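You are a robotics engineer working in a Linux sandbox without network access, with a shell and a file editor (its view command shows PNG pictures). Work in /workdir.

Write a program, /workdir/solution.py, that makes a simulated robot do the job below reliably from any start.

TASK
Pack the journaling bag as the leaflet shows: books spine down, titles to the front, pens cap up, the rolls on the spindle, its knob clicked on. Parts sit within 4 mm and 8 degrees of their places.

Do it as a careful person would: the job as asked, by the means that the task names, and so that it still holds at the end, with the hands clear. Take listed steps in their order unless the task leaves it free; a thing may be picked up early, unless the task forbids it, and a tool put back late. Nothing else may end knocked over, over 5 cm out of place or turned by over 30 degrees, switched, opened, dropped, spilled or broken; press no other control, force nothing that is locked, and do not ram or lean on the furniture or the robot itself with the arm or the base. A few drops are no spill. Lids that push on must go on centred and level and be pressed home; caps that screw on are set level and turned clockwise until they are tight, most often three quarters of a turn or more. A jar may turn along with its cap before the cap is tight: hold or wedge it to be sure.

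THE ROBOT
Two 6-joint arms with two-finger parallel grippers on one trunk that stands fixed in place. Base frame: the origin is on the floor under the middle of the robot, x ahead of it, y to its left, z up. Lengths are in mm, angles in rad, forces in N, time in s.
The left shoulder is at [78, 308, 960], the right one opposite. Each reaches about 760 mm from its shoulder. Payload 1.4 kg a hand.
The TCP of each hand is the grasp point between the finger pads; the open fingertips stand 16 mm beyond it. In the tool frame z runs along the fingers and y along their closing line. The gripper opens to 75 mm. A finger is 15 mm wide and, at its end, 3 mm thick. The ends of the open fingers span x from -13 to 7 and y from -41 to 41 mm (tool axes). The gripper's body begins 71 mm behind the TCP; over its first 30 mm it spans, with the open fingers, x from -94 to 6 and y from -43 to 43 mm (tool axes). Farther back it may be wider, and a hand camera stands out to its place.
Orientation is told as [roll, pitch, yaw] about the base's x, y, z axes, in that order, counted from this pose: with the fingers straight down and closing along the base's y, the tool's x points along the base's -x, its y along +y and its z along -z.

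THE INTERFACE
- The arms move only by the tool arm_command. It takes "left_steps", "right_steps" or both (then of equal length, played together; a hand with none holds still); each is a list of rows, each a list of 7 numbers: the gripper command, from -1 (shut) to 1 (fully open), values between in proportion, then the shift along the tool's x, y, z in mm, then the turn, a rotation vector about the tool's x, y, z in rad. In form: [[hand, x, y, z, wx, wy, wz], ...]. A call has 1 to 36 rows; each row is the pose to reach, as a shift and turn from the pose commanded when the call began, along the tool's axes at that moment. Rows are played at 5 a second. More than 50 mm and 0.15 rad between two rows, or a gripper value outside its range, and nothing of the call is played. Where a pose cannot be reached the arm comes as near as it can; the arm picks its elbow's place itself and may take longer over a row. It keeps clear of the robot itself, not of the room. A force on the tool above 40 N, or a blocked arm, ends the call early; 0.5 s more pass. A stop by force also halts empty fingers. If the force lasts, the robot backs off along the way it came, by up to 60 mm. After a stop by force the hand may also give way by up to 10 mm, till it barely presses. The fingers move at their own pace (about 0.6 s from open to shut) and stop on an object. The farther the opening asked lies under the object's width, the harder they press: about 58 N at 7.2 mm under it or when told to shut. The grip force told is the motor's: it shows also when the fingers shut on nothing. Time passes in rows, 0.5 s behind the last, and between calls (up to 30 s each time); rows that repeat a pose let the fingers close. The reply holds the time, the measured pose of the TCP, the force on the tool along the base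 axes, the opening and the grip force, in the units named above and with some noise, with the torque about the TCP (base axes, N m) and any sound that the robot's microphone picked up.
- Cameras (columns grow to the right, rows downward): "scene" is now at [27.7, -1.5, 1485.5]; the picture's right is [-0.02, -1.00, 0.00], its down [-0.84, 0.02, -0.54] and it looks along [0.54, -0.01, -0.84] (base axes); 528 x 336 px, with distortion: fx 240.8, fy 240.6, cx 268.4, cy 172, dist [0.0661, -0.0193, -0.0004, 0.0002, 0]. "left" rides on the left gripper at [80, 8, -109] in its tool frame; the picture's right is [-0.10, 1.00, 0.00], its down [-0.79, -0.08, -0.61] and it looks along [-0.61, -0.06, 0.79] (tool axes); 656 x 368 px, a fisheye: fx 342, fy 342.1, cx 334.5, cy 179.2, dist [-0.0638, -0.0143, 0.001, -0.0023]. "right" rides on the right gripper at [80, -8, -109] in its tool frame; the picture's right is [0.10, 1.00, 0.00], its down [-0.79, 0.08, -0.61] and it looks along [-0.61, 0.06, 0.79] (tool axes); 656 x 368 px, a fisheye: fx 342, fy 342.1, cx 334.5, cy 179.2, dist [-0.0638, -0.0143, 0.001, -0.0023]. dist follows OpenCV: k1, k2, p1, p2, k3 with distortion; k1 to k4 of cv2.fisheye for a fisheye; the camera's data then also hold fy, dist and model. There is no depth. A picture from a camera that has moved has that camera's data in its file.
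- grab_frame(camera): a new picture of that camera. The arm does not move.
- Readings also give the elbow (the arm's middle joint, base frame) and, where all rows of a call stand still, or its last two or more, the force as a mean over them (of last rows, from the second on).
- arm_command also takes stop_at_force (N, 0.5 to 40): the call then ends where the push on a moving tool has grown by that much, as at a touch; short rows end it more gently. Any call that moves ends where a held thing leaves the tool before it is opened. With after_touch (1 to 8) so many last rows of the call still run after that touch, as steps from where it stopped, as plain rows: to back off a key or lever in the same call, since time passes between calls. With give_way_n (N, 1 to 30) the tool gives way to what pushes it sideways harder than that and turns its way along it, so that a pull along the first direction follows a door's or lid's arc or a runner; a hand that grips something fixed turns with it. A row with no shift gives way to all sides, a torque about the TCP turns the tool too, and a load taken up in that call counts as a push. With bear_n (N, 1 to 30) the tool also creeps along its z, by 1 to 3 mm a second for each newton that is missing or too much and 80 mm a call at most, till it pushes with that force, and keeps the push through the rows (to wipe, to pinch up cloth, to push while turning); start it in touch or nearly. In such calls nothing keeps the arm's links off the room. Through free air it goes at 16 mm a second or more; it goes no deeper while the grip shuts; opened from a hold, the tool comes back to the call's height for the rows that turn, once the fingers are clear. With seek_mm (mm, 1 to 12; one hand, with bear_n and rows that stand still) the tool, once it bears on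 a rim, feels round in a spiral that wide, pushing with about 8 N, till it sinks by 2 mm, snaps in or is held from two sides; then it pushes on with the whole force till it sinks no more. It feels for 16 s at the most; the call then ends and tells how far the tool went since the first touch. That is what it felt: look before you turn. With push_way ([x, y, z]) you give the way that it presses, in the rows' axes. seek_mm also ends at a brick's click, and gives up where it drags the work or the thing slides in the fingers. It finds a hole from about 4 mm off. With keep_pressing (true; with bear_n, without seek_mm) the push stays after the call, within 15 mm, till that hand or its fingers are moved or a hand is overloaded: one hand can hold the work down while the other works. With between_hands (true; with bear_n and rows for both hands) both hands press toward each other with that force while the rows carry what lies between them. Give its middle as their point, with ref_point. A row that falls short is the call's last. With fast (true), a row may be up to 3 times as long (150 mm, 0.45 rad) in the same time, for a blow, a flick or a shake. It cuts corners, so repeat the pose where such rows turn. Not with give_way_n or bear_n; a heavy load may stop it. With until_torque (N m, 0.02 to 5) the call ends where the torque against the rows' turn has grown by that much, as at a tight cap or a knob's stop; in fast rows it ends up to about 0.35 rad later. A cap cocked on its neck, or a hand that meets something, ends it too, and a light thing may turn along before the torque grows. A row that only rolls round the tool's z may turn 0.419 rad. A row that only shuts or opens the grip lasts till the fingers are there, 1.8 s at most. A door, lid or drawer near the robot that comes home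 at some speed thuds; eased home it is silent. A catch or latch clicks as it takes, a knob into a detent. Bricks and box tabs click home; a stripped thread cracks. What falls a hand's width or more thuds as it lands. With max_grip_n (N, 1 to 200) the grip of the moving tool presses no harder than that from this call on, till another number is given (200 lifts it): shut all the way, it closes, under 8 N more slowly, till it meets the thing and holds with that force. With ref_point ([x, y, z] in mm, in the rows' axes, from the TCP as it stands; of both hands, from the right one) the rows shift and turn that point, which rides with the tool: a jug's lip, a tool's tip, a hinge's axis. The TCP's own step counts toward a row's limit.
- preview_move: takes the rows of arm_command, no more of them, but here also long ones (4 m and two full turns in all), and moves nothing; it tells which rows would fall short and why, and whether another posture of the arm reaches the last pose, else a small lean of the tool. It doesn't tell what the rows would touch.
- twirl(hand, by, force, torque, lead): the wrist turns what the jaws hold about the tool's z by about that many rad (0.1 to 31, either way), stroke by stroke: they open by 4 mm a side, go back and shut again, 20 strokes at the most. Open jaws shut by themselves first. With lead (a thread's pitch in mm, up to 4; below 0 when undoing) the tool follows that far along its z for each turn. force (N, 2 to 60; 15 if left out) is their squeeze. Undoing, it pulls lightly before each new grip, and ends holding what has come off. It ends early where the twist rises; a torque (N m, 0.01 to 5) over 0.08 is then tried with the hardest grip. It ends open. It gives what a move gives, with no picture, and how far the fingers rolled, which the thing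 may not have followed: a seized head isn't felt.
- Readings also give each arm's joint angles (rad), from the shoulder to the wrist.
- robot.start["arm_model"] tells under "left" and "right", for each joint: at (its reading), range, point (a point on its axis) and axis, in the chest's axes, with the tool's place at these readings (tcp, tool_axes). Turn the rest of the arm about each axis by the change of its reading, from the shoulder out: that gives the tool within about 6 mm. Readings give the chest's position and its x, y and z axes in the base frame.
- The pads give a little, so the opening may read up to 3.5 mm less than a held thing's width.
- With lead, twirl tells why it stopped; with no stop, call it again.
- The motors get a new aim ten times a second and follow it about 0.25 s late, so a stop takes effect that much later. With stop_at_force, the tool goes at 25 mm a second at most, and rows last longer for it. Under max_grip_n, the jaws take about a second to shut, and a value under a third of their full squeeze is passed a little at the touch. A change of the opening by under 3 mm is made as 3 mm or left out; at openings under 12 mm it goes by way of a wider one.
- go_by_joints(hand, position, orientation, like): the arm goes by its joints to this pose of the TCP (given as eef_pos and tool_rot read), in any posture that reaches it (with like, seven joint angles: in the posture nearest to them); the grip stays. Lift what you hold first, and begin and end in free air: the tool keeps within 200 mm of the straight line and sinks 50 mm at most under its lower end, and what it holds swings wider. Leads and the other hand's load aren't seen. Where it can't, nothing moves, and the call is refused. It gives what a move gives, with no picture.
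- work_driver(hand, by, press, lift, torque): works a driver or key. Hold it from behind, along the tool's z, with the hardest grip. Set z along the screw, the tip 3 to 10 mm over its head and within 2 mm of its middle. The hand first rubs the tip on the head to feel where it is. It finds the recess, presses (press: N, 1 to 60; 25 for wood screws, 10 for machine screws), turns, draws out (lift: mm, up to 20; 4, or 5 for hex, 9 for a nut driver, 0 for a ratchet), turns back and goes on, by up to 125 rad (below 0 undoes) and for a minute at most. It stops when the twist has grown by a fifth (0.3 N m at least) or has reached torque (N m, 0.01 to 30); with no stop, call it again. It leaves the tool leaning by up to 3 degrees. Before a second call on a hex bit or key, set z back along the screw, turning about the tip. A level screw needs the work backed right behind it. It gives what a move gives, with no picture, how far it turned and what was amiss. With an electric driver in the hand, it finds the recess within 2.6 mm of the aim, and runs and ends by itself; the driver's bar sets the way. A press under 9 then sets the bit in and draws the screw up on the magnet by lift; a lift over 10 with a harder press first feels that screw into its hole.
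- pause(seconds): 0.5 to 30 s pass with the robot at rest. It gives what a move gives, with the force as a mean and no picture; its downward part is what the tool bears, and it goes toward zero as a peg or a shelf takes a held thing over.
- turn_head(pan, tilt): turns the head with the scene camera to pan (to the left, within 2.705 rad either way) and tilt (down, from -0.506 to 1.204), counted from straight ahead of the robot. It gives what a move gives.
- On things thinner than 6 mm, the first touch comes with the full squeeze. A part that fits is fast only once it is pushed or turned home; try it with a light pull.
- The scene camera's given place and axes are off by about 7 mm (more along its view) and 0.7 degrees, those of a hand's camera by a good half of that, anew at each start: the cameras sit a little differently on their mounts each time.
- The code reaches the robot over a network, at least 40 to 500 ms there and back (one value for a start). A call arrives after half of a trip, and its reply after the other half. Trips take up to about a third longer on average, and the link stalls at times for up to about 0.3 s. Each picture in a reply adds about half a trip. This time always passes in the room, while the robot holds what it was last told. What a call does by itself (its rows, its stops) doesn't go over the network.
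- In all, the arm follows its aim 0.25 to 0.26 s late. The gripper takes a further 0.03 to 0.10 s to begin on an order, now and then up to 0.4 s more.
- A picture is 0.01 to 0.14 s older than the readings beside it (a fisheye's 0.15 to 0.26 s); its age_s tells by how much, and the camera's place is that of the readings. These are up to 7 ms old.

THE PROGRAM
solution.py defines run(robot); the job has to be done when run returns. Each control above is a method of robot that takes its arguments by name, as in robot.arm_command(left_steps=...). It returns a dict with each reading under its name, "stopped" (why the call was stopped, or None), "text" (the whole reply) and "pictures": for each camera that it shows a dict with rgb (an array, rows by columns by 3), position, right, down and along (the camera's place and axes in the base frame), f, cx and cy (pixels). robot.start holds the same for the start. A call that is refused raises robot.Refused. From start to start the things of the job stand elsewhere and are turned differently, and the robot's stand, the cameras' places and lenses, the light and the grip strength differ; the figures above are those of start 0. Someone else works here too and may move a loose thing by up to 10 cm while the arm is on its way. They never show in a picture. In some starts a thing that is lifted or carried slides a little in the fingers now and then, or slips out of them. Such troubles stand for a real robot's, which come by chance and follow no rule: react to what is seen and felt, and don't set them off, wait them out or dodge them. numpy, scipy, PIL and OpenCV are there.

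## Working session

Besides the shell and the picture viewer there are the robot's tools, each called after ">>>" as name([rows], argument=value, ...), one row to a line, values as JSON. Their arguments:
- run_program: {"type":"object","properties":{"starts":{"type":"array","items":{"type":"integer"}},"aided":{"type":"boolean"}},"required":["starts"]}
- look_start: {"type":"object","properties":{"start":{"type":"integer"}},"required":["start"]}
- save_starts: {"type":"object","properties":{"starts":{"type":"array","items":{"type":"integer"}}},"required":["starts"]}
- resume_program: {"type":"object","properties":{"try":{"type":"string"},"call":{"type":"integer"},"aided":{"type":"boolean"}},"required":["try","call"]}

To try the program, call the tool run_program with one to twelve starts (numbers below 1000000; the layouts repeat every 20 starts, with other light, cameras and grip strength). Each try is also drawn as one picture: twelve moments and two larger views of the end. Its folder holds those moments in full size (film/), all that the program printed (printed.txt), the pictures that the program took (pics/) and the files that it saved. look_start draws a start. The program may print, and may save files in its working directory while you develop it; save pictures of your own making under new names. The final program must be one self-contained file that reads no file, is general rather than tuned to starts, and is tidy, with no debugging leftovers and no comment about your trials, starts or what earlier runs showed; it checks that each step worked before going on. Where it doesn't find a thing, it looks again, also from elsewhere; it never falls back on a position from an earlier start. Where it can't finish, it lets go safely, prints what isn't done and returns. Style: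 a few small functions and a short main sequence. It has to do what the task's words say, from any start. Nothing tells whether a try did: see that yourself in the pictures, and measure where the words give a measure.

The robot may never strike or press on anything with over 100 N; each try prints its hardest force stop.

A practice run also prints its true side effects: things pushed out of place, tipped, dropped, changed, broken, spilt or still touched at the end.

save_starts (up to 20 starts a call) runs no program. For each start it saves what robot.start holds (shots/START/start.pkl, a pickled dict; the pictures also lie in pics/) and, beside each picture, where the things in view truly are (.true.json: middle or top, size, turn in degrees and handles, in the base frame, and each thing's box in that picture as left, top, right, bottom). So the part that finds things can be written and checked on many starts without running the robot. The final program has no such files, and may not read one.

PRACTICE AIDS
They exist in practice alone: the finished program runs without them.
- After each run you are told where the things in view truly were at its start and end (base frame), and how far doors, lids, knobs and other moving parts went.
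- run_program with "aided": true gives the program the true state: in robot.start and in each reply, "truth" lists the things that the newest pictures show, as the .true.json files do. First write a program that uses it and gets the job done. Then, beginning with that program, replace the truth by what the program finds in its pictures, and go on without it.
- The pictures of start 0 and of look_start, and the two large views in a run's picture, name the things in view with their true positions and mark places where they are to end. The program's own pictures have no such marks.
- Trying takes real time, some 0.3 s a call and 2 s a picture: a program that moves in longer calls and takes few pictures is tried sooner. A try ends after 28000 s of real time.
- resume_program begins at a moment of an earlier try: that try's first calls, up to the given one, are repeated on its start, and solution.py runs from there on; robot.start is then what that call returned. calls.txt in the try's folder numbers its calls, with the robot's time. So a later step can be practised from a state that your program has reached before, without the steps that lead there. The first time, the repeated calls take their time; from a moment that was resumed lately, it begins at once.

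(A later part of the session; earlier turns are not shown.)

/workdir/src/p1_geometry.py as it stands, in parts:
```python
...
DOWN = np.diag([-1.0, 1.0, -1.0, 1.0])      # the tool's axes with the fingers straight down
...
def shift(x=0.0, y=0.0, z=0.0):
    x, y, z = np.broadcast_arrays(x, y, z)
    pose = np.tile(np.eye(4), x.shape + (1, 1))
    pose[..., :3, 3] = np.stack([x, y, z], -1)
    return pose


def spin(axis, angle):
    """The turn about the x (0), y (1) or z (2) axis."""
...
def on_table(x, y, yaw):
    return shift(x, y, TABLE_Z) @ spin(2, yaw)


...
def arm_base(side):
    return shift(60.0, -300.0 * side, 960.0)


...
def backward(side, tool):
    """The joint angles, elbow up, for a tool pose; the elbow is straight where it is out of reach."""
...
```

```bash
cd /workdir && ls runs runs/* | head -100 && ls dev v | head -120 && cat solution.py | head -150
```

```text
runs:
002_start1
003_start0
004_start0
005_start5
006_start5
007_start13
008_start13

runs/002_start1:
pics

runs/003_start0:
calls.txt
film
film.png
pics
printed.txt
solution.py

runs/004_start0:
calls.txt
film
film.png
pics
printed.txt
solution.py

runs/005_start5:
calls.txt
film
film.png
log.pkl
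pics
printed.txt
solution.py

runs/006_start5:
calls.txt
film
film.png
out.pkl
pics
printed.txt
solution.py

runs/007_start13:
calls.txt
film
film.png
pics
printed.txt
solution.py

runs/008_start13:
calls.txt
film
film.png
log.pkl
pics
printed.txt
solution.py
dev:
ba_bag.py
bag.pkl
base0.py
lm.py
mont.py
poses.txt
t.py
ws.py

v:
a.png
b.png
g0.png
g1.png
g2.png
import numpy as np, cv2, time, pickle
from scipy.spatial.transform import Rotation as Rot
R0=np.diag([-1.,1,-1])
def rpy(r): return Rot.from_euler('xyz',r).as_matrix()@R0
def rv(v): return Rot.from_rotvec(v).as_matrix()
def lg(R): return Rot.from_matrix(R).as_rotvec()
class Bot:
    def __init__(s,robot):
        s.r=robot; s.st=robot.start; s.g={'left':1.,'right':1.}
        s.cmd={h:s.pose(h) for h in s.g}
    def pose(s,h): return np.array(s.st[h+'_eef_pos'],float), rpy(s.st[h+'_tool_rot'])
    def go(s,h,p,R,g=None,step=40.,**kw):
        if g is not None: s.g[h]=g
        p=np.array(p,float)
        p0,Q=s.cmd[h]
        d=Q.T@(p-p0); w=lg(Q.T@R)
        n=int(max(1,np.ceil(np.linalg.norm(d)/step),np.ceil(np.linalg.norm(w)/0.12)))
        rows=[[s.g[h],*(d*(i+1)/n),*(w*(i+1)/n)] for i in range(n)]
        rows+= [rows[-1]]*2
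        s.st=s.r.arm_command(**{h+'_steps':[[float(x) for x in r] for r in rows]},**kw)
        s.cmd[h]=(p,R)
        q,M=s.pose(h)
        print(h,'go',p.round(1),'err',(q-p).round(1),np.degrees(lg(M@R.T)).round(1),s.st['stopped'],'F',s.st[h+'_force'],list(s.st.get('pictures',{})))
        return s.st
    def grab(s,c):
        s.st2=s.r.grab_frame(camera=c); return s.st2
class Kin:
    def __init__(s,m,chest):
        k=[0,1,3,4,5,6]
        s.at=np.array(m['at'])[k]; s.rng=np.array(m['range'])[k]
        s.pt=np.array(m['point'],float)[k]+chest; ax=np.array(m['axis'],float)[k]; s.ax=ax/np.linalg.norm(ax,axis=1)[:,None]
        s.tcp=np.array(m['tcp'])+chest; u,_,v=np.linalg.svd(np.array(m['tool_axes']).T); s.R=u@v
    def fk(s,q):
        R=np.eye(3); t=np.zeros(3); P=[];A=[]
        for i in range(6):
            P.append(R@s.pt[i]+t); A.append(R@s.ax[i])
            M=cv2.Rodrigues(s.ax[i]*(q[i]-s.at[i]))[0]
            t=t+R@(s.pt[i]-M@s.pt[i]); R=R@M
        return R@s.tcp+t,R@s.R,np.array(P),np.array(A)
    def ik(s,p,R,q=None):
        q=np.array(s.at if q is None else q,float)
        for it in range(60):
            a,M,P,A=s.fk(q)
            e=np.r_[p-a,300*cv2.Rodrigues(R@M.T)[0].ravel()]
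            if np.linalg.norm(e)<0.05: break
            J=np.vstack([np.cross(A,a-P).T,300*A.T])
            dq=np.linalg.solve(J.T@J+25*np.eye(6),J.T@e)
            q=q+dq*min(1,0.4/np.abs(dq).max())
        return q,np.linalg.norm(e),np.minimum(q-s.rng[:,0],s.rng[:,1]-q)
def cam_R(p): return np.array([p['right'],p['down'],p['along']],float).T
def rays(p,uv):
    uv=np.asarray(uv,float).reshape(-1,1,2)
    K=np.array([[p['f'],0,p['cx']],[0,p['fy'],p['cy']],[0,0,1.]]); D=np.array(p['dist'],float)
    n=cv2.fisheye.undistortPoints(uv,K,D) if p['model']=='fisheye' else cv2.undistortPoints(uv,K,D)
    n=n.reshape(-1,2); r=np.c_[n,np.ones(len(n))]
    return r/np.linalg.norm(r,axis=1)[:,None]
def on_plane(p,uv,z):
    r=rays(p,uv)@cam_R(p).T; o=np.array(p['position'])
    return o+r*((z-o[2])/r[:,2])[:,None]
def look_pose(h,eye,target,up=(0,0,1)):
    sg=1 if h=='left' else -1
    C=np.array([[-0.10*sg,1,0],[-0.79,-0.08*sg,-0.61],[-0.61,-0.06*sg,0.79]]).T
    u,_,v=np.linalg.svd(C); C=u@v
    a=np.array(target,float)-eye; a/=np.linalg.norm(a)
    d=np.array(up,float)-a*(a@up); d/=np.linalg.norm(d)
    R=np.array([np.cross(d,a),d,a]).T@C.T
    return np.array(eye)-R@np.array([80,8*sg,-109]),R
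J6=[0,1,3,4,5,6]
class Bot2(Bot):
    def __init__(s,robot):
        super().__init__(robot)
        s.K={h:Kin(robot.start['arm_model'][h],np.array(robot.start['chest position'])) for h in s.g}
        s.log=[]; s.model=robot.start['arm_model']
    def q(s,h): return np.array(s.st[h+'_joint angles'])[J6]
    def reach(s,h,p,yaw,lean=0.,margin=0.06):
        p=np.array(p,float); d=p[:2]-[60,300 if h=='left' else -300]; d/=np.linalg.norm(d)
        while lean<1.2:
            R=rv(np.array([d[1],-d[0],0])*lean)@rpy([0,0,yaw])
            q,e,m=s.K[h].ik(p,R,[0,.5,1.4,1.1,1.57,0])
            if e<1 and m.min()>margin and q[2]>0.35: return p,R
            lean+=0.03
        raise ValueError(p)
    def goj(s,h,p,R,g=None):
        if g is not None: s.g[h]=g
        K=s.K[h]; p0,Q=s.cmd[h]
        q0,_,_=K.ik(p0,Q,s.q(h)); q1,e,m=K.ik(p,R,q0)
        if e>1 or m.min()<0: print('UNREACH',p,m.round(2)); return
        n=int(max(2,np.ceil(np.linalg.norm(p-p0)/35),np.ceil(np.abs(q1-q0).max()/0.1),np.ceil(np.linalg.norm(lg(Q.T@R))/0.1)))
        rows=[]
        for i in range(n):
            a,M,_,_=K.fk(q0+(q1-q0)*(i+1)/n); rows.append([s.g[h],*(Q.T@(a-p0)),*lg(Q.T@M)])
        rows+=[rows[-1]]*2
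        s.st=s.r.arm_command(**{h+'_steps':[[float(x) for x in r] for r in rows]})
        s.cmd[h]=(p,R); s.qc=q1
        if s.st['stopped'] or 'reach' in s.st['text']: print(s.st['text'])
    def shot(s,h,tag=''):
        s.st=s.r.pause(seconds=0.5)
        pic=s.r.grab_frame(camera=h)['pictures'][h]
        s.log.append(dict(h=h,tag=tag,pic=pic,st={k:v for k,v in s.st.items() if k not in('pictures',)},cmd=s.cmd.get(h)))
    def save(s):
        pickle.dump(dict(log=s.log,model=s.model),open('log.pkl','wb'))
def T4(R,p):
    T=np.eye(4); T[:3,:3]=R; T[:3,3]=p; return T
def orth(R):
    u,_,v=np.linalg.svd(R); return u@v
def cam_T(p): return T4(orth(cam_R(p)),p['position'])
def Rz(a): return rv([0,0,a])
def proj(p,X):
    "camera-frame points to pixels"
    X=np.asarray(X,float); x,y,z=X[...,0],X[...,1],X[...,2]; k=p['dist']
    if p['model']=='fisheye':
        r=np.hypot(x,y)+1e-9; t=np.arctan2(r,z); t2=t*t
        s=t*(1+t2*(k[0]+t2*(k[1]+t2*(k[2]+t2*k[3]))))/r
        a,b=x*s,y*s
    else:
        z=np.maximum(z,1e-3); x,y=x/z,y/z; r2=x*x+y*y; s=1+r2*(k[0]+r2*(k[1]+r2*k[4]))
        a=x*s+2*k[2]*x*y+k[3]*(r2+2*x*x); b=y*s+k[2]*(r2+2*y*y)+2*k[3]*x*y
    return np.stack([p['f']*a+p['cx'],p['fy']*b+p['cy']],-1)
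def ap(T,X): return np.asarray(X,float)@T[:3,:3].T+T[:3,3]
inv=np.linalg.inv
def rect(p,Tco,xr,yr,z,s=4):
    xs=np.arange(xr[0],xr[1],1/s); ys=np.arange(yr[1],yr[0],-1/s)
    X,Y=np.meshgrid(xs,ys); uv=proj(p,ap(Tco,np.stack([X,Y,X*0+z],-1))).astype(np.float32)
    return cv2.remap(p['rgb'],uv[...,0],uv[...,1],cv2.INTER_CUBIC)
def grid(im,xr,yr,s,d=10):
    im=im.copy()
    for x in range(int(np.ceil(xr[0]/d))*d,xr[1],d):
        u=int((x-xr[0])*s); cv2.line(im,(u,0),(u,8),(255,255,0))
        if x%(2*d)==0: cv2.putText(im,str(x),(u-10,20),0,0.4,(255,255,0))
    for y in range(int(np.ceil(yr[0]/d))*d,yr[1],d):
        v=int((yr[1]-y)*s); cv2.line(im,(0,v),(8,v),(255,255,0))
        if y%(2*d)==0: cv2.putText(im,str(y),(10,v+4),0,0.4,(255,255,0))
    return im
def save(f,im): cv2.imwrite('/workdir/v/'+f+'.png',np.ascontiguousarray(im[...,::-1]))
def run(robot):
    b=Bot2(robot)
    T={t['name']:t for t in robot.start['truth']}
    def look(h,p,yaw,lean=0.,tag='',g=None):
        try: b.goj(h,*b.reach(h,p,yaw,lean),g); b.shot(h,tag)
        except ValueError: print('skip',p)
    look('left',[250,450,980],0,0,'park')
    look('right',[350,-200,980],0,0,'up')
    for n,z in [('correction roller',855),('peg stamp',850),('small ink pad',870)]:
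        c=np.array(T[n]['centre']); 
        az=np.arctan2(c[1]+300,c[0]-60)
        for yaw in az+np.array([-1.5,-0.5,0.5,1.5]):
            b.goj('right',*b.reach('right',[c[0],c[1],950],yaw))
            if n!='small ink pad' or 1: look('right',[c[0],c[1],z],yaw,0,n)
            b.goj('right',*b.reach('right',[c[0],c[1],950],yaw))
    for p,yaw in [([400,-330,940],0),([450,-330,945],0),([440,-330,945],1.3),([450,-300,945],-1.2)]: look('right',p,yaw,0,'block')
```

View /workdir/start0/pics/000_scene.png

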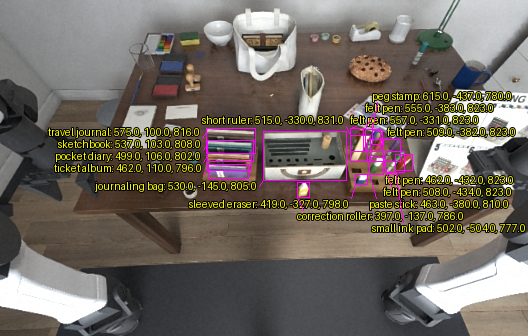

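```bash
cd /workdir && cat dev/lm.py dev/mont.py dev/ba_bag.py; cat shots/5/pics/*scene.true.json | head -c 2500; python dev/lm.py 005_start5 3 1 0 5 10 15 16 17 30 31 32
```

```text
import sys,pickle,cv2,numpy as np
# lm.py run cols scale idx... : montage from log.pkl
L=pickle.load(open(sys.argv[1]+'/log.pkl','rb'))['log']; cols,sc=int(sys.argv[2]),float(sys.argv[3])
ims=[]
for i in map(int,sys.argv[4:]):
    im=L[i]['pic']['rgb'][::-1,::-1,::-1]
    im=cv2.resize(im,None,fx=sc,fy=sc,interpolation=cv2.INTER_CUBIC if sc>1 else cv2.INTER_AREA)
    cv2.putText(im,str(i),(4,16),0,0.55,(0,255,255),1); ims.append(im)
while len(ims)%cols: ims.append(ims[0]*0)
cv2.imwrite('/workdir/v/a.png',np.vstack([np.hstack(ims[i:i+cols]) for i in range(0,len(ims),cols)]))
import sys,glob,cv2,numpy as np
# mont.py out cols scale files...  (hand pictures are turned upright)
out,cols,sc=sys.argv[1],int(sys.argv[2]),float(sys.argv[3])
ims=[]
for f in sys.argv[4:]:
    im=cv2.imread(f)
    if f.endswith(('left.png','right.png')): im=im[::-1,::-1]
    im=cv2.resize(im,None,fx=sc,fy=sc,interpolation=cv2.INTER_CUBIC if sc>1 else cv2.INTER_AREA)
    cv2.putText(im,f.split('/')[-1][:-4],(4,16),0,0.55,(0,255,255),1)
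    ims.append(im)
H=max(i.shape[0] for i in ims);W=max(i.shape[1] for i in ims)
ims=[cv2.copyMakeBorder(i,0,H-i.shape[0],0,W-i.shape[1],0) for i in ims]
while len(ims)%cols: ims.append(ims[0]*0)
cv2.imwrite(out,np.vstack([np.hstack(ims[i:i+cols]) for i in range(0,len(ims),cols)]))
from base0 import *
from scipy.ndimage import map_coordinates, gaussian_filter
from scipy.optimize import least_squares
import sys
L=pickle.load(open('../runs/005_start5/log.pkl','rb'))['log']
B=T4(Rz(-np.pi/2),[384,-46,750])
ZD=54
HOLES=[['r',-43,58.3,162,17.5],['r',-43,37.5,150,15.8],['r',-43,18.3,142,13.7],['r',-43,1.2,127,11.7]]+[['c',-108+30*i,-25.5,13.8,13.8] for i in range(5)]+[['r',53.4,-26,27.8,5.3],['c',102.4,-19.5,21.3,21.3],['r',-98.4,-52,24,14],['r',-38,-52,32,18],['r',24,-52,20,20],['r',87.3,-52,37.7,18.7]]
def unit():
    out=[]
    for k,(kind,x,y,a,b) in enumerate(HOLES):
        if kind=='c':
            for t in np.arange(0,2*np.pi,2*np.pi/20): out.append([k,.5*np.cos(t),.5*np.sin(t),np.cos(t),np.sin(t)])
        else:
            for s in(-1,1):
                for t in np.linspace(-.5+1.5/a,.5-1.5/a,int(a/3)): out.append([k,t,s*.5,0,s])
                for t in np.linspace(-.5+1.5/b,.5-1.5/b,max(2,int(b/2.5))): out.append([k,s*.5,t,s,0])
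    return np.array(out)
U=unit(); KI=U[:,0].astype(int)
G0=np.array([h[1:] for h in HOLES],float)
def pts(G): return np.c_[G[KI,:2]+G[KI,2:]*U[:,1:3],np.full(len(U),ZD)]
NRM=np.c_[U[:,3:5],np.zeros(len(U))]
def gmask(h):
    S=np.array([l['pic']['rgb'] for l in L if l['h']==h],float).mean(-1)
    m=(S.std(0)<22)&(S.mean(0)<110)
    m=cv2.morphologyEx(m.astype(np.uint8),cv2.MORPH_OPEN,np.ones((3,3)))
    P=np.array([[235,222],[245,30],[335,30],[335,70],[420,85],[410,238],[420,238],[545,85],[500,0],[180,0],[122,75],[230,222]])
    if h=='left': P=np.array([[243,238],[228,85],[328,70],[328,30],[403,30],[415,222],[425,222],[535,75],[480,0],[160,0],[100,80],[235,238]])
    m=np.zeros((368,656),np.uint8); cv2.fillPoly(m,[P],1); m=cv2.dilate(m,np.ones((11,11)))
    return m[::-1,::-1]>0
GM={h:gmask(h) for h in('left','right')}
def visible(l,Tco,X):
    p=l['pic']; uv=proj(p,ap(Tco,X)); o=inv(Tco)[:3,3]
    ok=(uv[:,0]>8)&(uv[:,0]<647)&(uv[:,1]>5)&(uv[:,1]<362)&(np.hypot(uv[:,0]-334,uv[:,1]-179)<320)
    iv=np.clip(uv.round().astype(int),0,[655,367]); ok&=~GM[l['h']][iv[:,1],iv[:,0]]
    Y=X+(o-X)*((80-X[:,2])/(o[2]-X[:,2]))[:,None]; ok&=(np.abs(Y[:,0])<127)&(np.abs(Y[:,1])<67)
    for z in range(60,112,8):
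        Y=X+(o-X)*((z-X[:,2])/(o[2]-X[:,2]))[:,None]; ok&=np.hypot(Y[:,0]-87,Y[:,1]-36)>18
    return ok
def match(l,Tco,X,N,rng):
    p=l['pic']; ok=visible(l,Tco,X)
    uv=proj(p,ap(Tco,X)); t=proj(p,ap(Tco,X+np.cross([0,0,1],N)*.5))-uv; n=np.c_[t[:,1],-t[:,0]]; n/=np.linalg.norm(n,axis=1)[:,None]
    n*=np.sign(((proj(p,ap(Tco,X+N*.5))-uv)*n).sum(1))[:,None]
    if 'g' not in l: l['g']=gaussian_filter(p['rgb'].astype(float).mean(-1),0.6)
    s=np.arange(-rng-1,rng+1.01,.5); Q=uv[:,None]+n[:,None]*s[:,None]
    I=map_coordinates(l['g'],[Q[...,1],Q[...,0]],order=1,mode='nearest'); D=I[:,2:]-I[:,:-2]; s=s[1:-1]
    k=np.clip(D.argmax(1),1,len(s)-2); r=np.arange(len(k)); a,b,c=D[r,k-1],D[r,k],D[r,k+1]
    d=s[k]+.25*(a-c)/np.minimum(a-2*b+c,-1e-6); ok&=(b>6)&(b>=a)&(b>=c)
    return ok,uv+n*d[:,None],n
def dT(v): return T4(rv(v[:3]),v[3:])
def refine(l,Tco,G,rngs=(10,6,4,2.5,2)):
    X=pts(G)
    for rng in rngs:
        ok,q,n=match(l,Tco,X,NRM,rng)
        if ok.sum()<40: return Tco,0,0
        f=lambda v:np.r_[((proj(l['pic'],ap(Tco@dT(v),X[ok]))-q[ok])*n[ok]).sum(1),v[:3]*10,v[3:]*.05]
        r=least_squares(f,np.zeros(6),loss='cauchy',f_scale=rng/5); Tco=Tco@dT(r.x)
    return Tco,ok.sum(),np.median(np.abs(r.fun[:-6]))
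def coarse(l):
    p=l['pic']; T0=inv(cam_T(p))@B; best=None
    X=pts(G0); g=gaussian_filter(np.log(p['rgb'].astype(float).mean(-1)+10),1)
    for a in np.radians(np.arange(-6,7,1.5)):
      for dz in(-8,-4,0,4,8):
        T1=T0@dT(np.array([0,0,a,0,0,dz])); ok=visible(l,T1,X)
        if ok.sum()<40: return None
        D=np.array([[x,y,0] for x in range(-20,21,2) for y in range(-20,21,2)])[:,None]
        sm=lambda Y:map_coordinates(g,proj(p,ap(T1,Y+D))[...,::-1].transpose(2,0,1),order=1,mode='nearest')
        sc=np.minimum(sm((X+NRM*2)[ok][::2])-sm((X-NRM*2)[ok][::2]),.5).mean(1); k=sc.argmax()
        if best is None or sc[k]>best[0]: best=(sc[k],T1@T4(np.eye(3),D[k,0]))
    return best[1]
if __name__=='__main__':
    P={}
    for i,l in enumerate(L):
        T=coarse(l)
        if T is None: continue
        T,n,e=refine(l,T,G0,(5,4,3,2.5,2))
        W=B@inv(T); C=cam_T(l['pic'])
        print(i,l['h'],n,round(e,2),(W[:3,3]-C[:3,3]).round(1),np.degrees(lg(W[:3,:3]@C[:3,:3].T)).round(1))
        if n>150 and e<.6: P[i]=T
    G=G0.copy(); ids=list(P)
    for it in range(3):
        M=[match(L[i],P[i],pts(G),NRM,2) for i in ids]
        def f(v):
            g=G0+v[:60].reshape(-1,4); X=pts(g); r=[v[:60]*.05,[(g[4,0]+108)*50,(g[8,0]-12)*50,(g[4,1]-g[8,1])*50,(g[4,1]+25.5)*50]]
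                ok,q,n=M[k]; r.append(((proj(L[i]['pic'],ap(P[i]@dT(v[60+6*k:66+6*k]),X[ok]))-q[ok])*n[ok]).sum(1))
            return np.concatenate(r)
        r=least_squares(f,np.r_[(G-G0).ravel(),np.zeros(6*len(ids))],loss='soft_l1',f_scale=.3,max_nfev=8,x_scale='jac')
        G=G0+r.x[:60].reshape(-1,4)
        for k,i in enumerate(ids): P[i]=P[i]@dT(r.x[60+6*k:66+6*k])
        print(np.median(np.abs(r.fun)))
    print(G.round(2)); pickle.dump((G,P),open('bag.pkl','wb'))
{"time_s": 0.0, "things": [{"name": "journaling bag", "centre": [384.0, -46.0, 805.0], "size": [270.0, 150.0, 111.0], "yaw": -90.0, "tilt": 0, "foot_top_z": [750.0, 861.0], "box": [242, 140, 338, 195]}, {"name": "ticket album", "centre": [270.0, 216.0, 796.0], "size": [125.0, 10.0, 80.0], "yaw": -85.0, "tilt": 0, "foot_top_z": [756.0, 836.0], "box": [172, 192, 222, 206]}, {"name": "pocket diary", "centre": [308.0, 220.0, 802.0], "size": [140.0, 12.0, 92.0], "yaw": -85.0, "tilt": 0, "foot_top_z": [756.0, 848.0], "box": [168, 177, 225, 195]}, {"name": "sketchbook", "centre": [346.0, 224.0, 808.0], "size": [148.0, 14.0, 105.0], "yaw": -85.0, "tilt": 0, "foot_top_z": [756.0, 861.0], "box": [167, 164, 226, 180]}, {"name": "travel journal", "centre": [383.0, 227.0, 816.0], "size": [160.0, 16.0, 120.0], "yaw": -85.0, "tilt": 0, "foot_top_z": [756.0, 876.0], "box": [164, 149, 228, 170]}, {"name": "felt pen", "centre": [373.0, -295.0, 823.0], "size": [13.0, 13.0, 135.0], "yaw": -90.0, "tilt": 0, "foot_top_z": [756.0, 891.0], "box": [376, 154, 386, 163]}, {"name": "felt pen", "centre": [419.0, -243.0, 823.0], "size": [13.0, 13.0, 135.0], "yaw": -90.0, "tilt": 0, "foot_top_z": [756.0, 891.0], "box": [349, 148, 359, 162]}, {"name": "felt pen", "centre": [327.0, -347.0, 823.0], "size": [13.0, 13.0, 135.0], "yaw":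 -90.0, "tilt": 0, "foot_top_z": [756.0, 891.0], "box": [388, 170, 410, 190]}, {"name": "felt pen", "centre": [419.0, -295.0, 823.0], "size": [13.0, 13.0, 135.0], "yaw": -90.0, "tilt": 0, "foot_top_z": [756.0, 891.0]}, {"name": "felt pen", "centre": [373.0, -347.0, 823.0], "size": [13.0, 13.0, 135.0], "yaw": -90.0, "tilt": 0, "foot_top_z": [756.0, 891.0], "box": [385, 154, 406, 175]}, {"name": "short ruler", "centre": [376.0, -243.0, 831.0], "size": [26.0, 4.0, 150.0], "yaw": -90.0, "tilt": 3, "foot_top_z": [756.0, 906.0], "box": [348, 149, 361, 174]}, {"name": "paste stick", "centre": [327.0, -295.0, 810.0], "size": [20.0, 20.0, 85.0], "yaw": -90.0, "tilt": 0, "foot_top_z": [768.0, 853.0], "box": [369, 175, 385, 191]}, {"name": "sleeved eraser", "centre": [281.0, -243.0, 798.0], "size": [22.0, 12.0, 60.0], "yaw": -90.0, "tilt": 0, "foot_top_z": [768.0, 828.0], "box": [352, 194, 365, 204]}, {"name": "correction roller", "centre": [279.0, -183.0, 786.0], "size": [30.0, 16.0, 72.0], "yaw": -117.0, "tilt": 0, "foot_top_z": [750.0, 822.0], "box": [327, 195, 342, 209]}, {"name": "peg stamp", "centre": [256.0, -391.0, 780.0], "size": [18.0, 18.0, 61.0], "yaw": -157.0Traceback (most recent call last):
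  File "/workdir/dev/lm.py", line 3, in <module>
    L=pickle.load(open(sys.argv[1]+'/log.pkl','rb'))['log']; cols,sc=int(sys.argv[2]),float(sys.argv[3])
                  ~~~~^^^^^^^^^^^^^^^^^^^^^^^^^^^^^
FileNotFoundError: [Errno 2] No such file or directory: '005_start5/log.pkl'
```

```bash
cd /workdir && python dev/lm.py runs/005_start5 3 1 0 5 10 15 16 17 30 31 32 && cp v/a.png v/b.png && python dev/lm.py runs/008_start13 3 1 2 6 10 14 16 20 24 26 29
```

```text
(no output)
```

View /workdir/v/b.png

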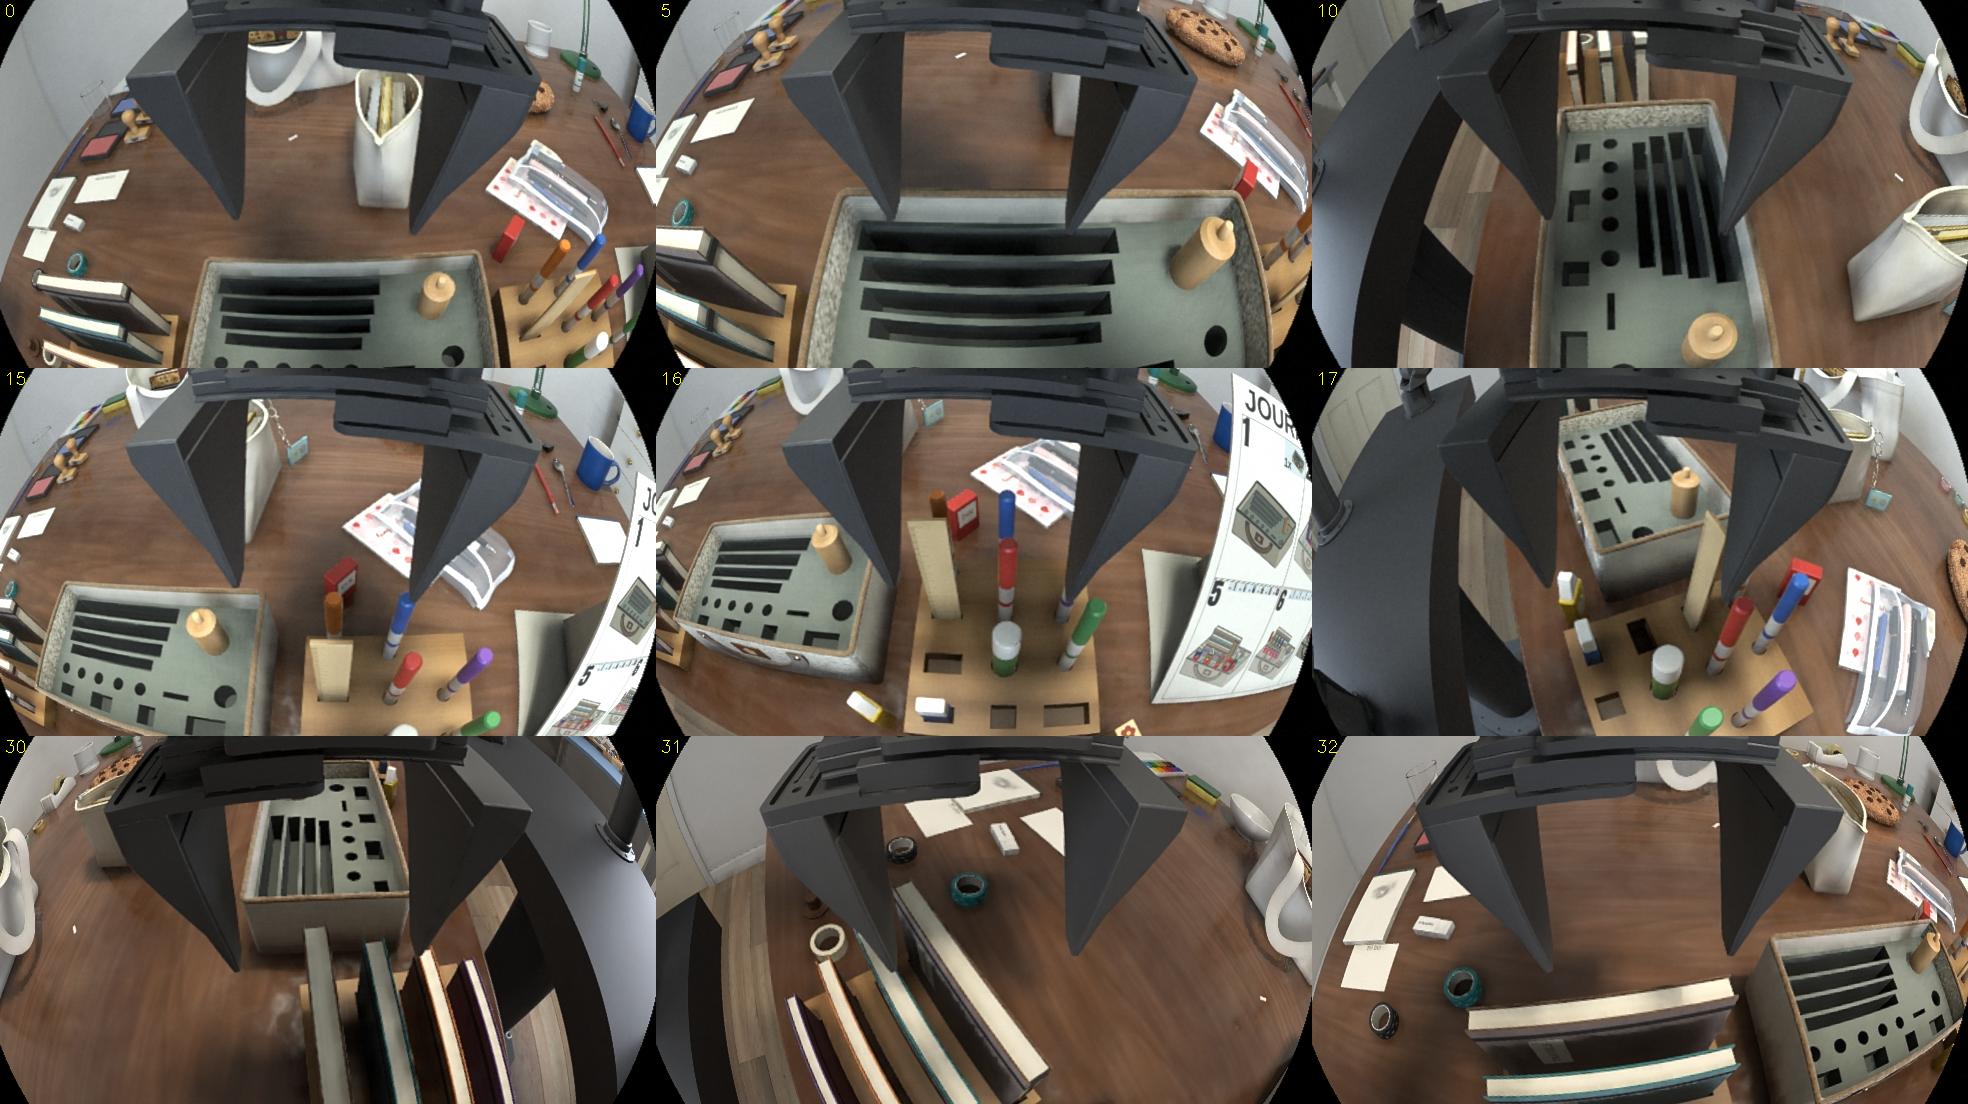

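View /workdir/v/a.png

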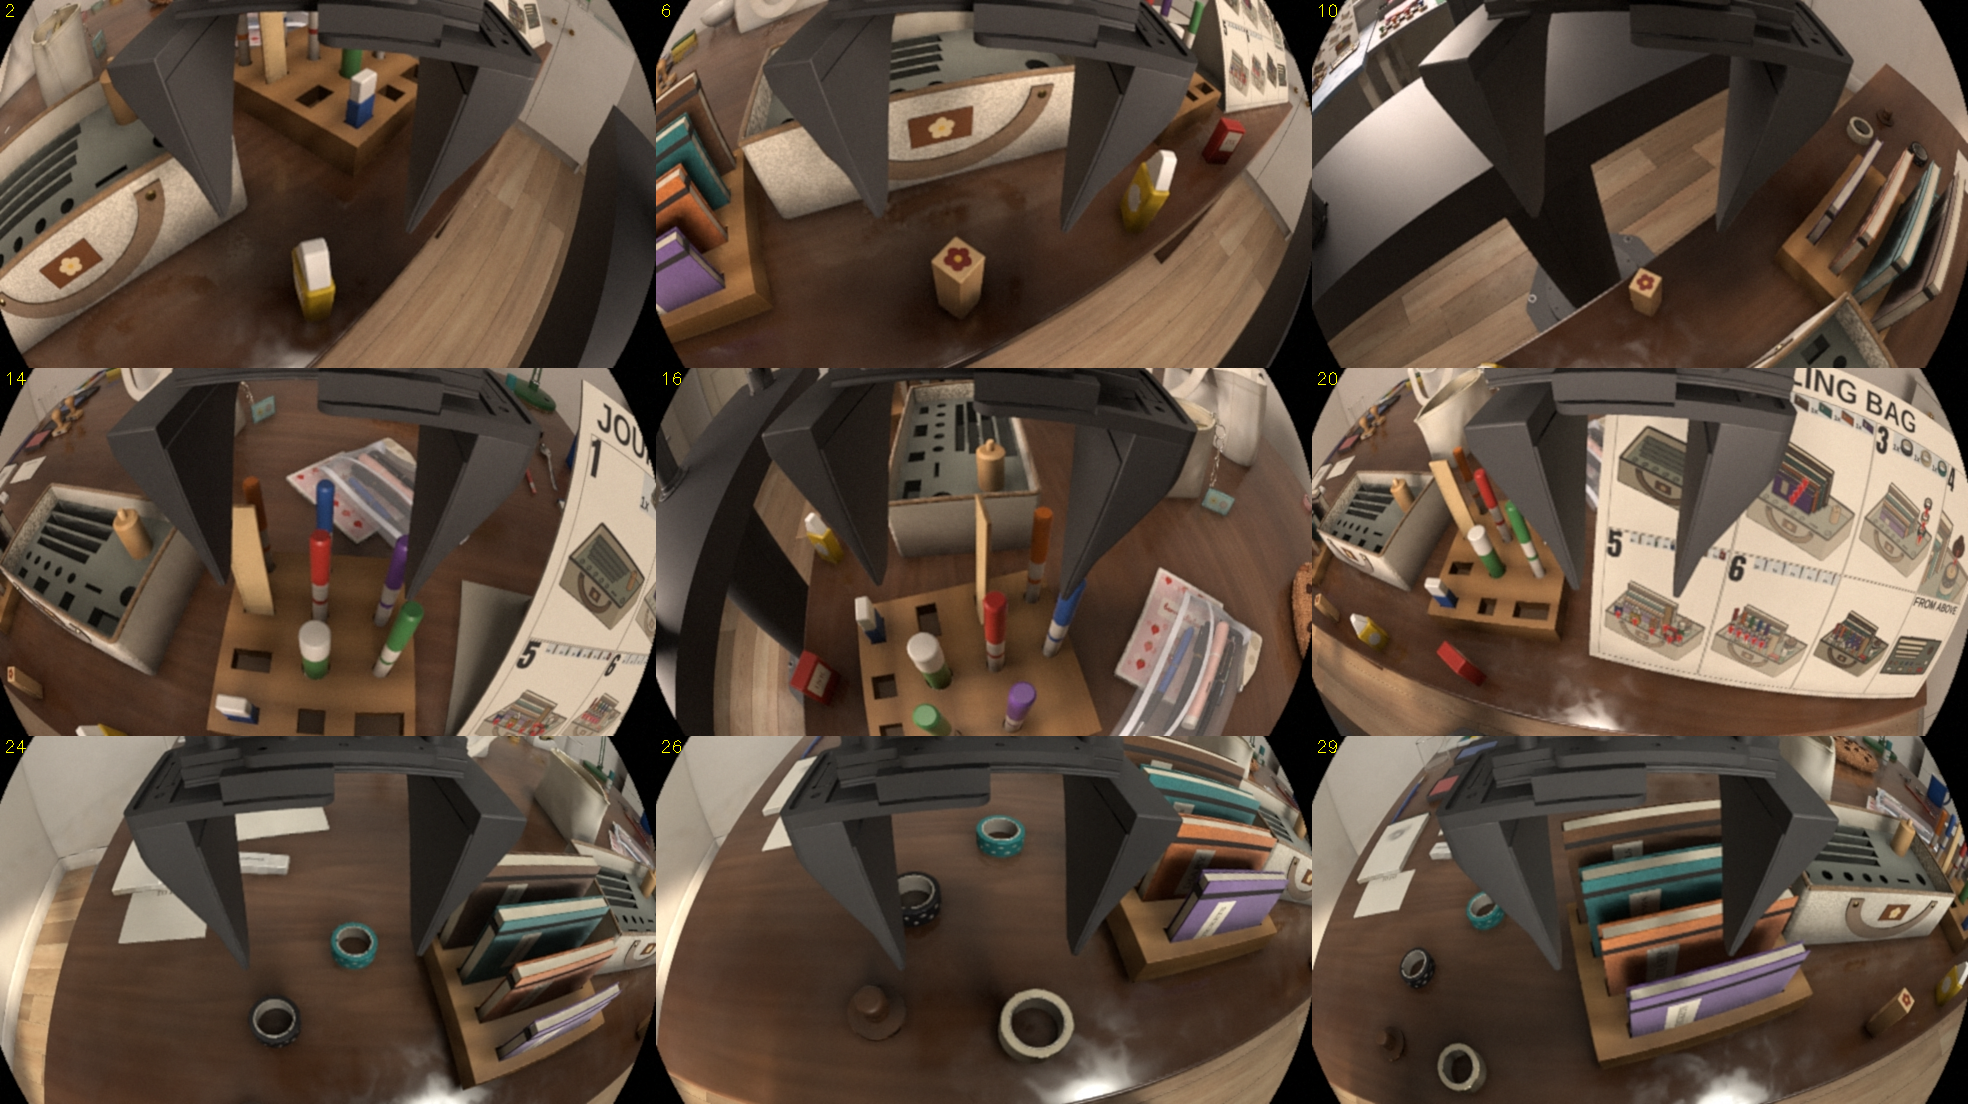

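```bash
cd /workdir && cat > dev/feas.py <<'E'
import sys,json,glob; sys.path.insert(0,'/workdir/src')
from p1_geometry import *
LO=np.array([-2.58,-1.54,0.36,-1.536,0.03,-2.06])+.06; HI=np.array([3.02,2.06,3.05,1.536,3.11,2.06])-.06
def truth(s):
    T={}
    for f in glob.glob(f'/workdir/shots/{s}/pics/*.true.json'):
        L=json.load(open(f))['things']
        if len(L)>len(T): T=L
    return T
def ok(side,T):
    q=backward(side,T); return ((q>LO)&(q<HI)).all(-1)
H={'ticket album':(-43,1.4),'pocket diary':(-43,18.8),'sketchbook':(-43,38.1),'travel journal':(-43,59.4),'short ruler':(53.7,-25.7),'paste stick':(103.5,-18.8),'sleeved eraser':(-98,-51.6),'correction roller':(-38,-51.6),'peg stamp':(23.8,-51.6),'small ink pad':(87.6,-51.6)}
if __name__=='__main__':
  for s in range(20):
    T=truth(s); b=T[0]; B=on_table(*b['centre'][:2],np.radians(b['yaw'])); out=[]; k=0
    for t in T[1:]:
        n=t['name']; L,W,Hh=t['size']
        if n=='felt pen': hole=(-108+30*k,-25.7); k+=1
        else: hole=H[n]
        P=shift(*t['centre'][:2],t['foot_top_z'][1])@spin(2,np.radians(t['yaw']))
        G=B@shift(*hole,10+Hh)
        rnd=n in('felt pen','paste stick'); book=L>100
        yaws=np.radians(np.arange(0,360,15) if rnd else [0,180] if book or n=='short ruler' else [0,90,180,270])
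        best=None
        for tilt in [0,10,-10,20,-20,30,-30,40,-40,50,-50,60,-60]:
          for side in(1,-1):
            for u in ([0,-.3*L,.3*L] if book else [0]):
                g=shift(u,0,-5)@spin(2,yaws)@spin(1,-np.radians(tilt))@DOWN
                a=ok(side,P@g)&ok(side,shift(z=45)@P@g)
                sy=np.radians(np.arange(0,360,15) if rnd else [0] if book else [0,90,180,270] if n=='peg stamp' else [0,180])
                c=np.any([ok(side,G@spin(2,y)@g)&ok(side,shift(z=60)@G@spin(2,y)@g) for y in sy],0)
                if (a&c).any() and best is None: best=f"{'R' if side>0 else 'L'}{tilt}{'e' if u else ''}"
        out.append(best or '--')
    print(s,b['centre'][:2],b['yaw'],' '.join(f'{o:6s}' for o in out))
  print([t['name'] for t in T[1:]])
E
python dev/feas.py
```

```text
0 [530.0, -145.0] -90.0 R30    R40    R50e   --     R20    R-10   R-10   R-10   R0     --     R0     R10    R0     R30    R0    
1 [524.0, -32.0] -91.0 L-10e  L-20e  L-40   --     R40    R30    R30    R-20   R-10   R-10   R0     R30    R20    R0     R0    
2 [396.0, -40.0] -95.0 L0     L0e    L0e    L0e    R-10   R10    R0     R0     R0     R0     R0     R0     R0     R20    R0    
3 [380.0, 5.0] -90.0 L0     L0     L0     L0e    R20    R-10   R0     R0     R0     R0     R0     R10    R0     R0     R0    
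4 [504.0, -7.0] -76.0 L10e   L10e   L20e   L40    R30    R-20   R30    R20    R20    R-30   R0     R-10   R0     R0     R0    
5 [384.0, -46.0] -90.0 L0     L0e    L0e    L10e   R10    R0     R0     R0     R0     R0     R0     R0     R0     R0     R0    
6 [434.0, -43.0] -89.0 L0e    L10    L10e   L-10e  R-10   R-10   R0     R0     R0     R0     R0     R10    R0     R0     R0    
7 [476.0, -162.0] -90.0 R30e   R40e   L50e   --     R0     R-10   R0     R20    R0     --     R0     R0     R40    R20    R0    
8 [473.0, -152.0] -85.0 R10    R10e   R10e   R40    R0     R0     R0     R0     R0     R0     R0     R0     R0     R0     R0    
9 [406.0, 57.0] -92.0 L0     L0     L0     L0     R-30   R30    R20    R-10   R10    R10    R0     L10    L20    R10    R-10  
10 [480.0, -145.0] -90.0 R10    R10e   R20e   R40    R-10   R0     R0     R-10   R0     R0     R0     R0     R20    R0     R0    
11 [425.0, -35.0] -86.0 L0e    L0e    L10e   L20    R-10   R-10   R0     R0     R0     R0     R0     R0     R0     R0     R0    
12 [359.0, 15.0] -92.0 L0     L0     L0     L0     R-10   R-10   R0     R0     R0     R0     R0     R0     R0     R0     R0    
13 [465.0, -49.0] -97.0 L0e    L-10   L-20   L-30e  R30    R20    R-10   R10    R0     R10    R0     R20    R0     R0     R0    
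14 [488.0, -46.0] -85.0 L10e   L20e   L30e   L-20e  R30    R20    R-10   R-10   R10    R-10   R0     R10    R40    R0     R10   
15 [490.0, 37.0] -167.0 L20e   L20e   L40    --     R50    R50    R40    R40    R30    R30    R0     L30    R40    R-10   R10   
16 [356.0, -4.0] -90.0 L0     L0     L0     L0e    R-10   R0     R0     R0     R0     R0     R0     R0     R20    R0     R0    
17 [397.0, 5.0] -98.0 L0     L0     L0     L0     R-20   R-10   R-10   R0     R0     R0     R0     R0     R0     R0     R0    
18 [488.0, -56.0] -90.0 L20e   L-10e  L-20e  R60e   R30    R20    R20    R-10   R10    R0     R0     R20    R0     R0     R0    
19 [431.0, -7.0] -102.0 L0     L0     L0e    L-20   R30    R-20   R-10   R10    R0     R10    R0     R-10   R0     R0     R0    
['ticket album', 'pocket diary', 'sketchbook', 'travel journal', 'felt pen', 'felt pen', 'felt pen', 'felt pen', 'felt pen', 'short ruler', 'paste stick', 'sleeved eraser', 'correction roller', 'peg stamp', 'small ink pad']
```

```bash
cd /workdir && cat > dev/feas2.py <<'E'
from feas import *
def marg(side,T):
    tool=inverse(arm_base(side))@T
    q=backward(side,T); m=np.minimum(q-LO+.06,HI+.06-q); m[...,2]=q[...,2]-.24
    return m
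for s in [0,1,4,7,8,10,15,18]:
    T=truth(s); b=T[0]; B=on_table(*b['centre'][:2],np.radians(b['yaw']))
    for t in T[1:]:
        n=t['name']; L,W,Hh=t['size']
        if n not in('travel journal','sketchbook','short ruler'): continue
        P=shift(*t['centre'][:2],t['foot_top_z'][1])@spin(2,np.radians(t['yaw'])); G=B@shift(*H[n],10+Hh)
        res=[]
        for side in(1,-1):
          for yaw in(0,180):
            good=[]
            for tilt in range(-90,91,10):
                us=np.array([-L/2+15,0,L/2-15])
                g=shift(us,0,-15 if L>100 else -35)@spin(2,np.radians(yaw))@spin(1,-np.radians(tilt))@DOWN
                m=np.min([marg(side,X@g) for X in(P,shift(z=40)@P,G,shift(z=55)@G)],0)
                m[:,2]-=.2; m=m.min(-1)
                if m.max()>0.03: good.append(f'{tilt}:{m.max():.2f}')
            if good: res.append(f"{'R' if side>0 else 'L'}{yaw} "+' '.join(good))
        print(s,n[:8],t['centre'][:2],' | '.join(res))
E
cd dev; python feas2.py
```

```text
0 sketchbo [537.0, 103.0] R180 50:0.15 60:0.38 70:0.38 80:0.23 90:0.15 | L0 60:0.15 70:0.28 80:0.18 90:0.07
0 travel j [575.0, 100.0] R180 70:0.15 80:0.23 90:0.15
0 short ru [515.0, -330.0] R0 -30:0.08 -20:0.13 -10:0.17 0:0.15 10:0.07 | R180 0:0.07 10:0.14 20:0.15 30:0.09
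1 sketchbo [540.0, 229.0] R180 70:0.30 80:0.24 90:0.16 | L0 60:0.18 70:0.28 | L180 -60:0.04 -50:0.12 -40:0.14 -30:0.08
1 travel j [578.0, 228.0] R180 80:0.11 90:0.14
1 short ru [495.0, -231.0] R0 -60:0.09 -50:0.20 -40:0.25 -30:0.23 -20:0.20 -10:0.16 0:0.06 | R180 20:0.20 30:0.27 40:0.24 50:0.18 60:0.06 | L0 70:0.33 80:0.47 90:0.42
4 sketchbo [460.0, 260.0] R180 70:0.09 80:0.18 90:0.16 | L0 20:0.29 30:0.35 40:0.33 50:0.33 60:0.18
4 travel j [498.0, 256.0] R180 90:0.07 | L0 20:0.11 30:0.07 40:0.14 50:0.26 60:0.16
4 short ru [481.0, -214.0] R0 -50:0.09 -40:0.18 -30:0.22 -20:0.16 -10:0.08 | R180 30:0.11 40:0.17 50:0.08 | L0 60:0.40 70:0.71 80:0.73 90:0.33
7 sketchbo [552.0, 109.0] R180 60:0.39 70:0.33 80:0.22 90:0.13 | L0 50:0.33 60:0.48 70:0.38 80:0.23 90:0.14
7 travel j [590.0, 109.0] R180 70:0.15 80:0.15 | L0 70:0.20 80:0.22 90:0.14
7 short ru [526.0, -343.0] R0 -10:0.07 0:0.12 10:0.15 20:0.16 30:0.06 | R180 -30:0.03 -20:0.12 -10:0.18 0:0.16 10:0.12 20:0.06
8 sketchbo [397.0, 115.0] R180 10:0.17 20:0.23 30:0.32 40:0.47 50:0.61 60:0.53 70:0.35 80:0.18 90:0.07 | L0 40:0.43 50:0.41 60:0.49 70:0.34 80:0.17
8 travel j [435.0, 109.0] R180 30:0.12 40:0.23 50:0.45 60:0.53 70:0.35 80:0.19 90:0.08 | L0 40:0.12 50:0.36 60:0.49 70:0.34 80:0.17 90:0.04
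8 short ru [426.0, -343.0] R0 -50:0.05 -40:0.16 -30:0.25 -20:0.32 -10:0.32 0:0.29 10:0.24 20:0.18 30:0.10 | R180 -30:0.08 -20:0.16 -10:0.22 0:0.26 10:0.29 20:0.31 30:0.22 40:0.10 | L0 90:0.17
10 sketchbo [446.0, 101.0] R180 20:0.25 30:0.33 40:0.48 50:0.59 60:0.56 70:0.39 80:0.25 90:0.17 | L0 40:0.08 50:0.48 60:0.52 70:0.42 80:0.28 90:0.11
10 travel j [484.0, 101.0] R180 30:0.15 40:0.22 50:0.44 60:0.51 70:0.40 80:0.25 90:0.17 | L0 50:0.15 60:0.49 70:0.34 80:0.27 90:0.20
10 short ru [499.0, -326.0] R0 -30:0.09 -20:0.16 -10:0.21 0:0.24 10:0.22 20:0.12 | R180 -20:0.08 -10:0.17 0:0.24 10:0.23 20:0.18 30:0.12
15 sketchbo [532.0, 278.0] R180 70:0.13 80:0.40 | L180 20:0.12 30:0.05 40:0.13 50:0.25 60:0.17
15 travel j [570.0, 275.0] 
15 short ru [493.0, -171.0] R180 20:0.29 30:0.43 40:0.50 50:0.56 60:0.50 70:0.32 80:0.15
18 sketchbo [502.0, 206.0] R180 50:0.46 60:0.54 70:0.43 80:0.31 90:0.34 | L0 30:0.14 40:0.18 50:0.23 60:0.23 70:0.05 | L180 -40:0.04 -30:0.09 -20:0.15 -10:0.11
18 travel j [540.0, 199.0] R180 60:0.53 70:0.35 80:0.28 90:0.21 | L0 60:0.04
18 short ru [494.0, -243.0] R0 -60:0.16 -50:0.25 -40:0.30 -30:0.30 -20:0.26 -10:0.20 0:0.14 10:0.08 | R180 0:0.08 10:0.22 20:0.29 30:0.30 40:0.28 50:0.23 60:0.13 | L0 70:0.06 80:0.44 90:0.42
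```

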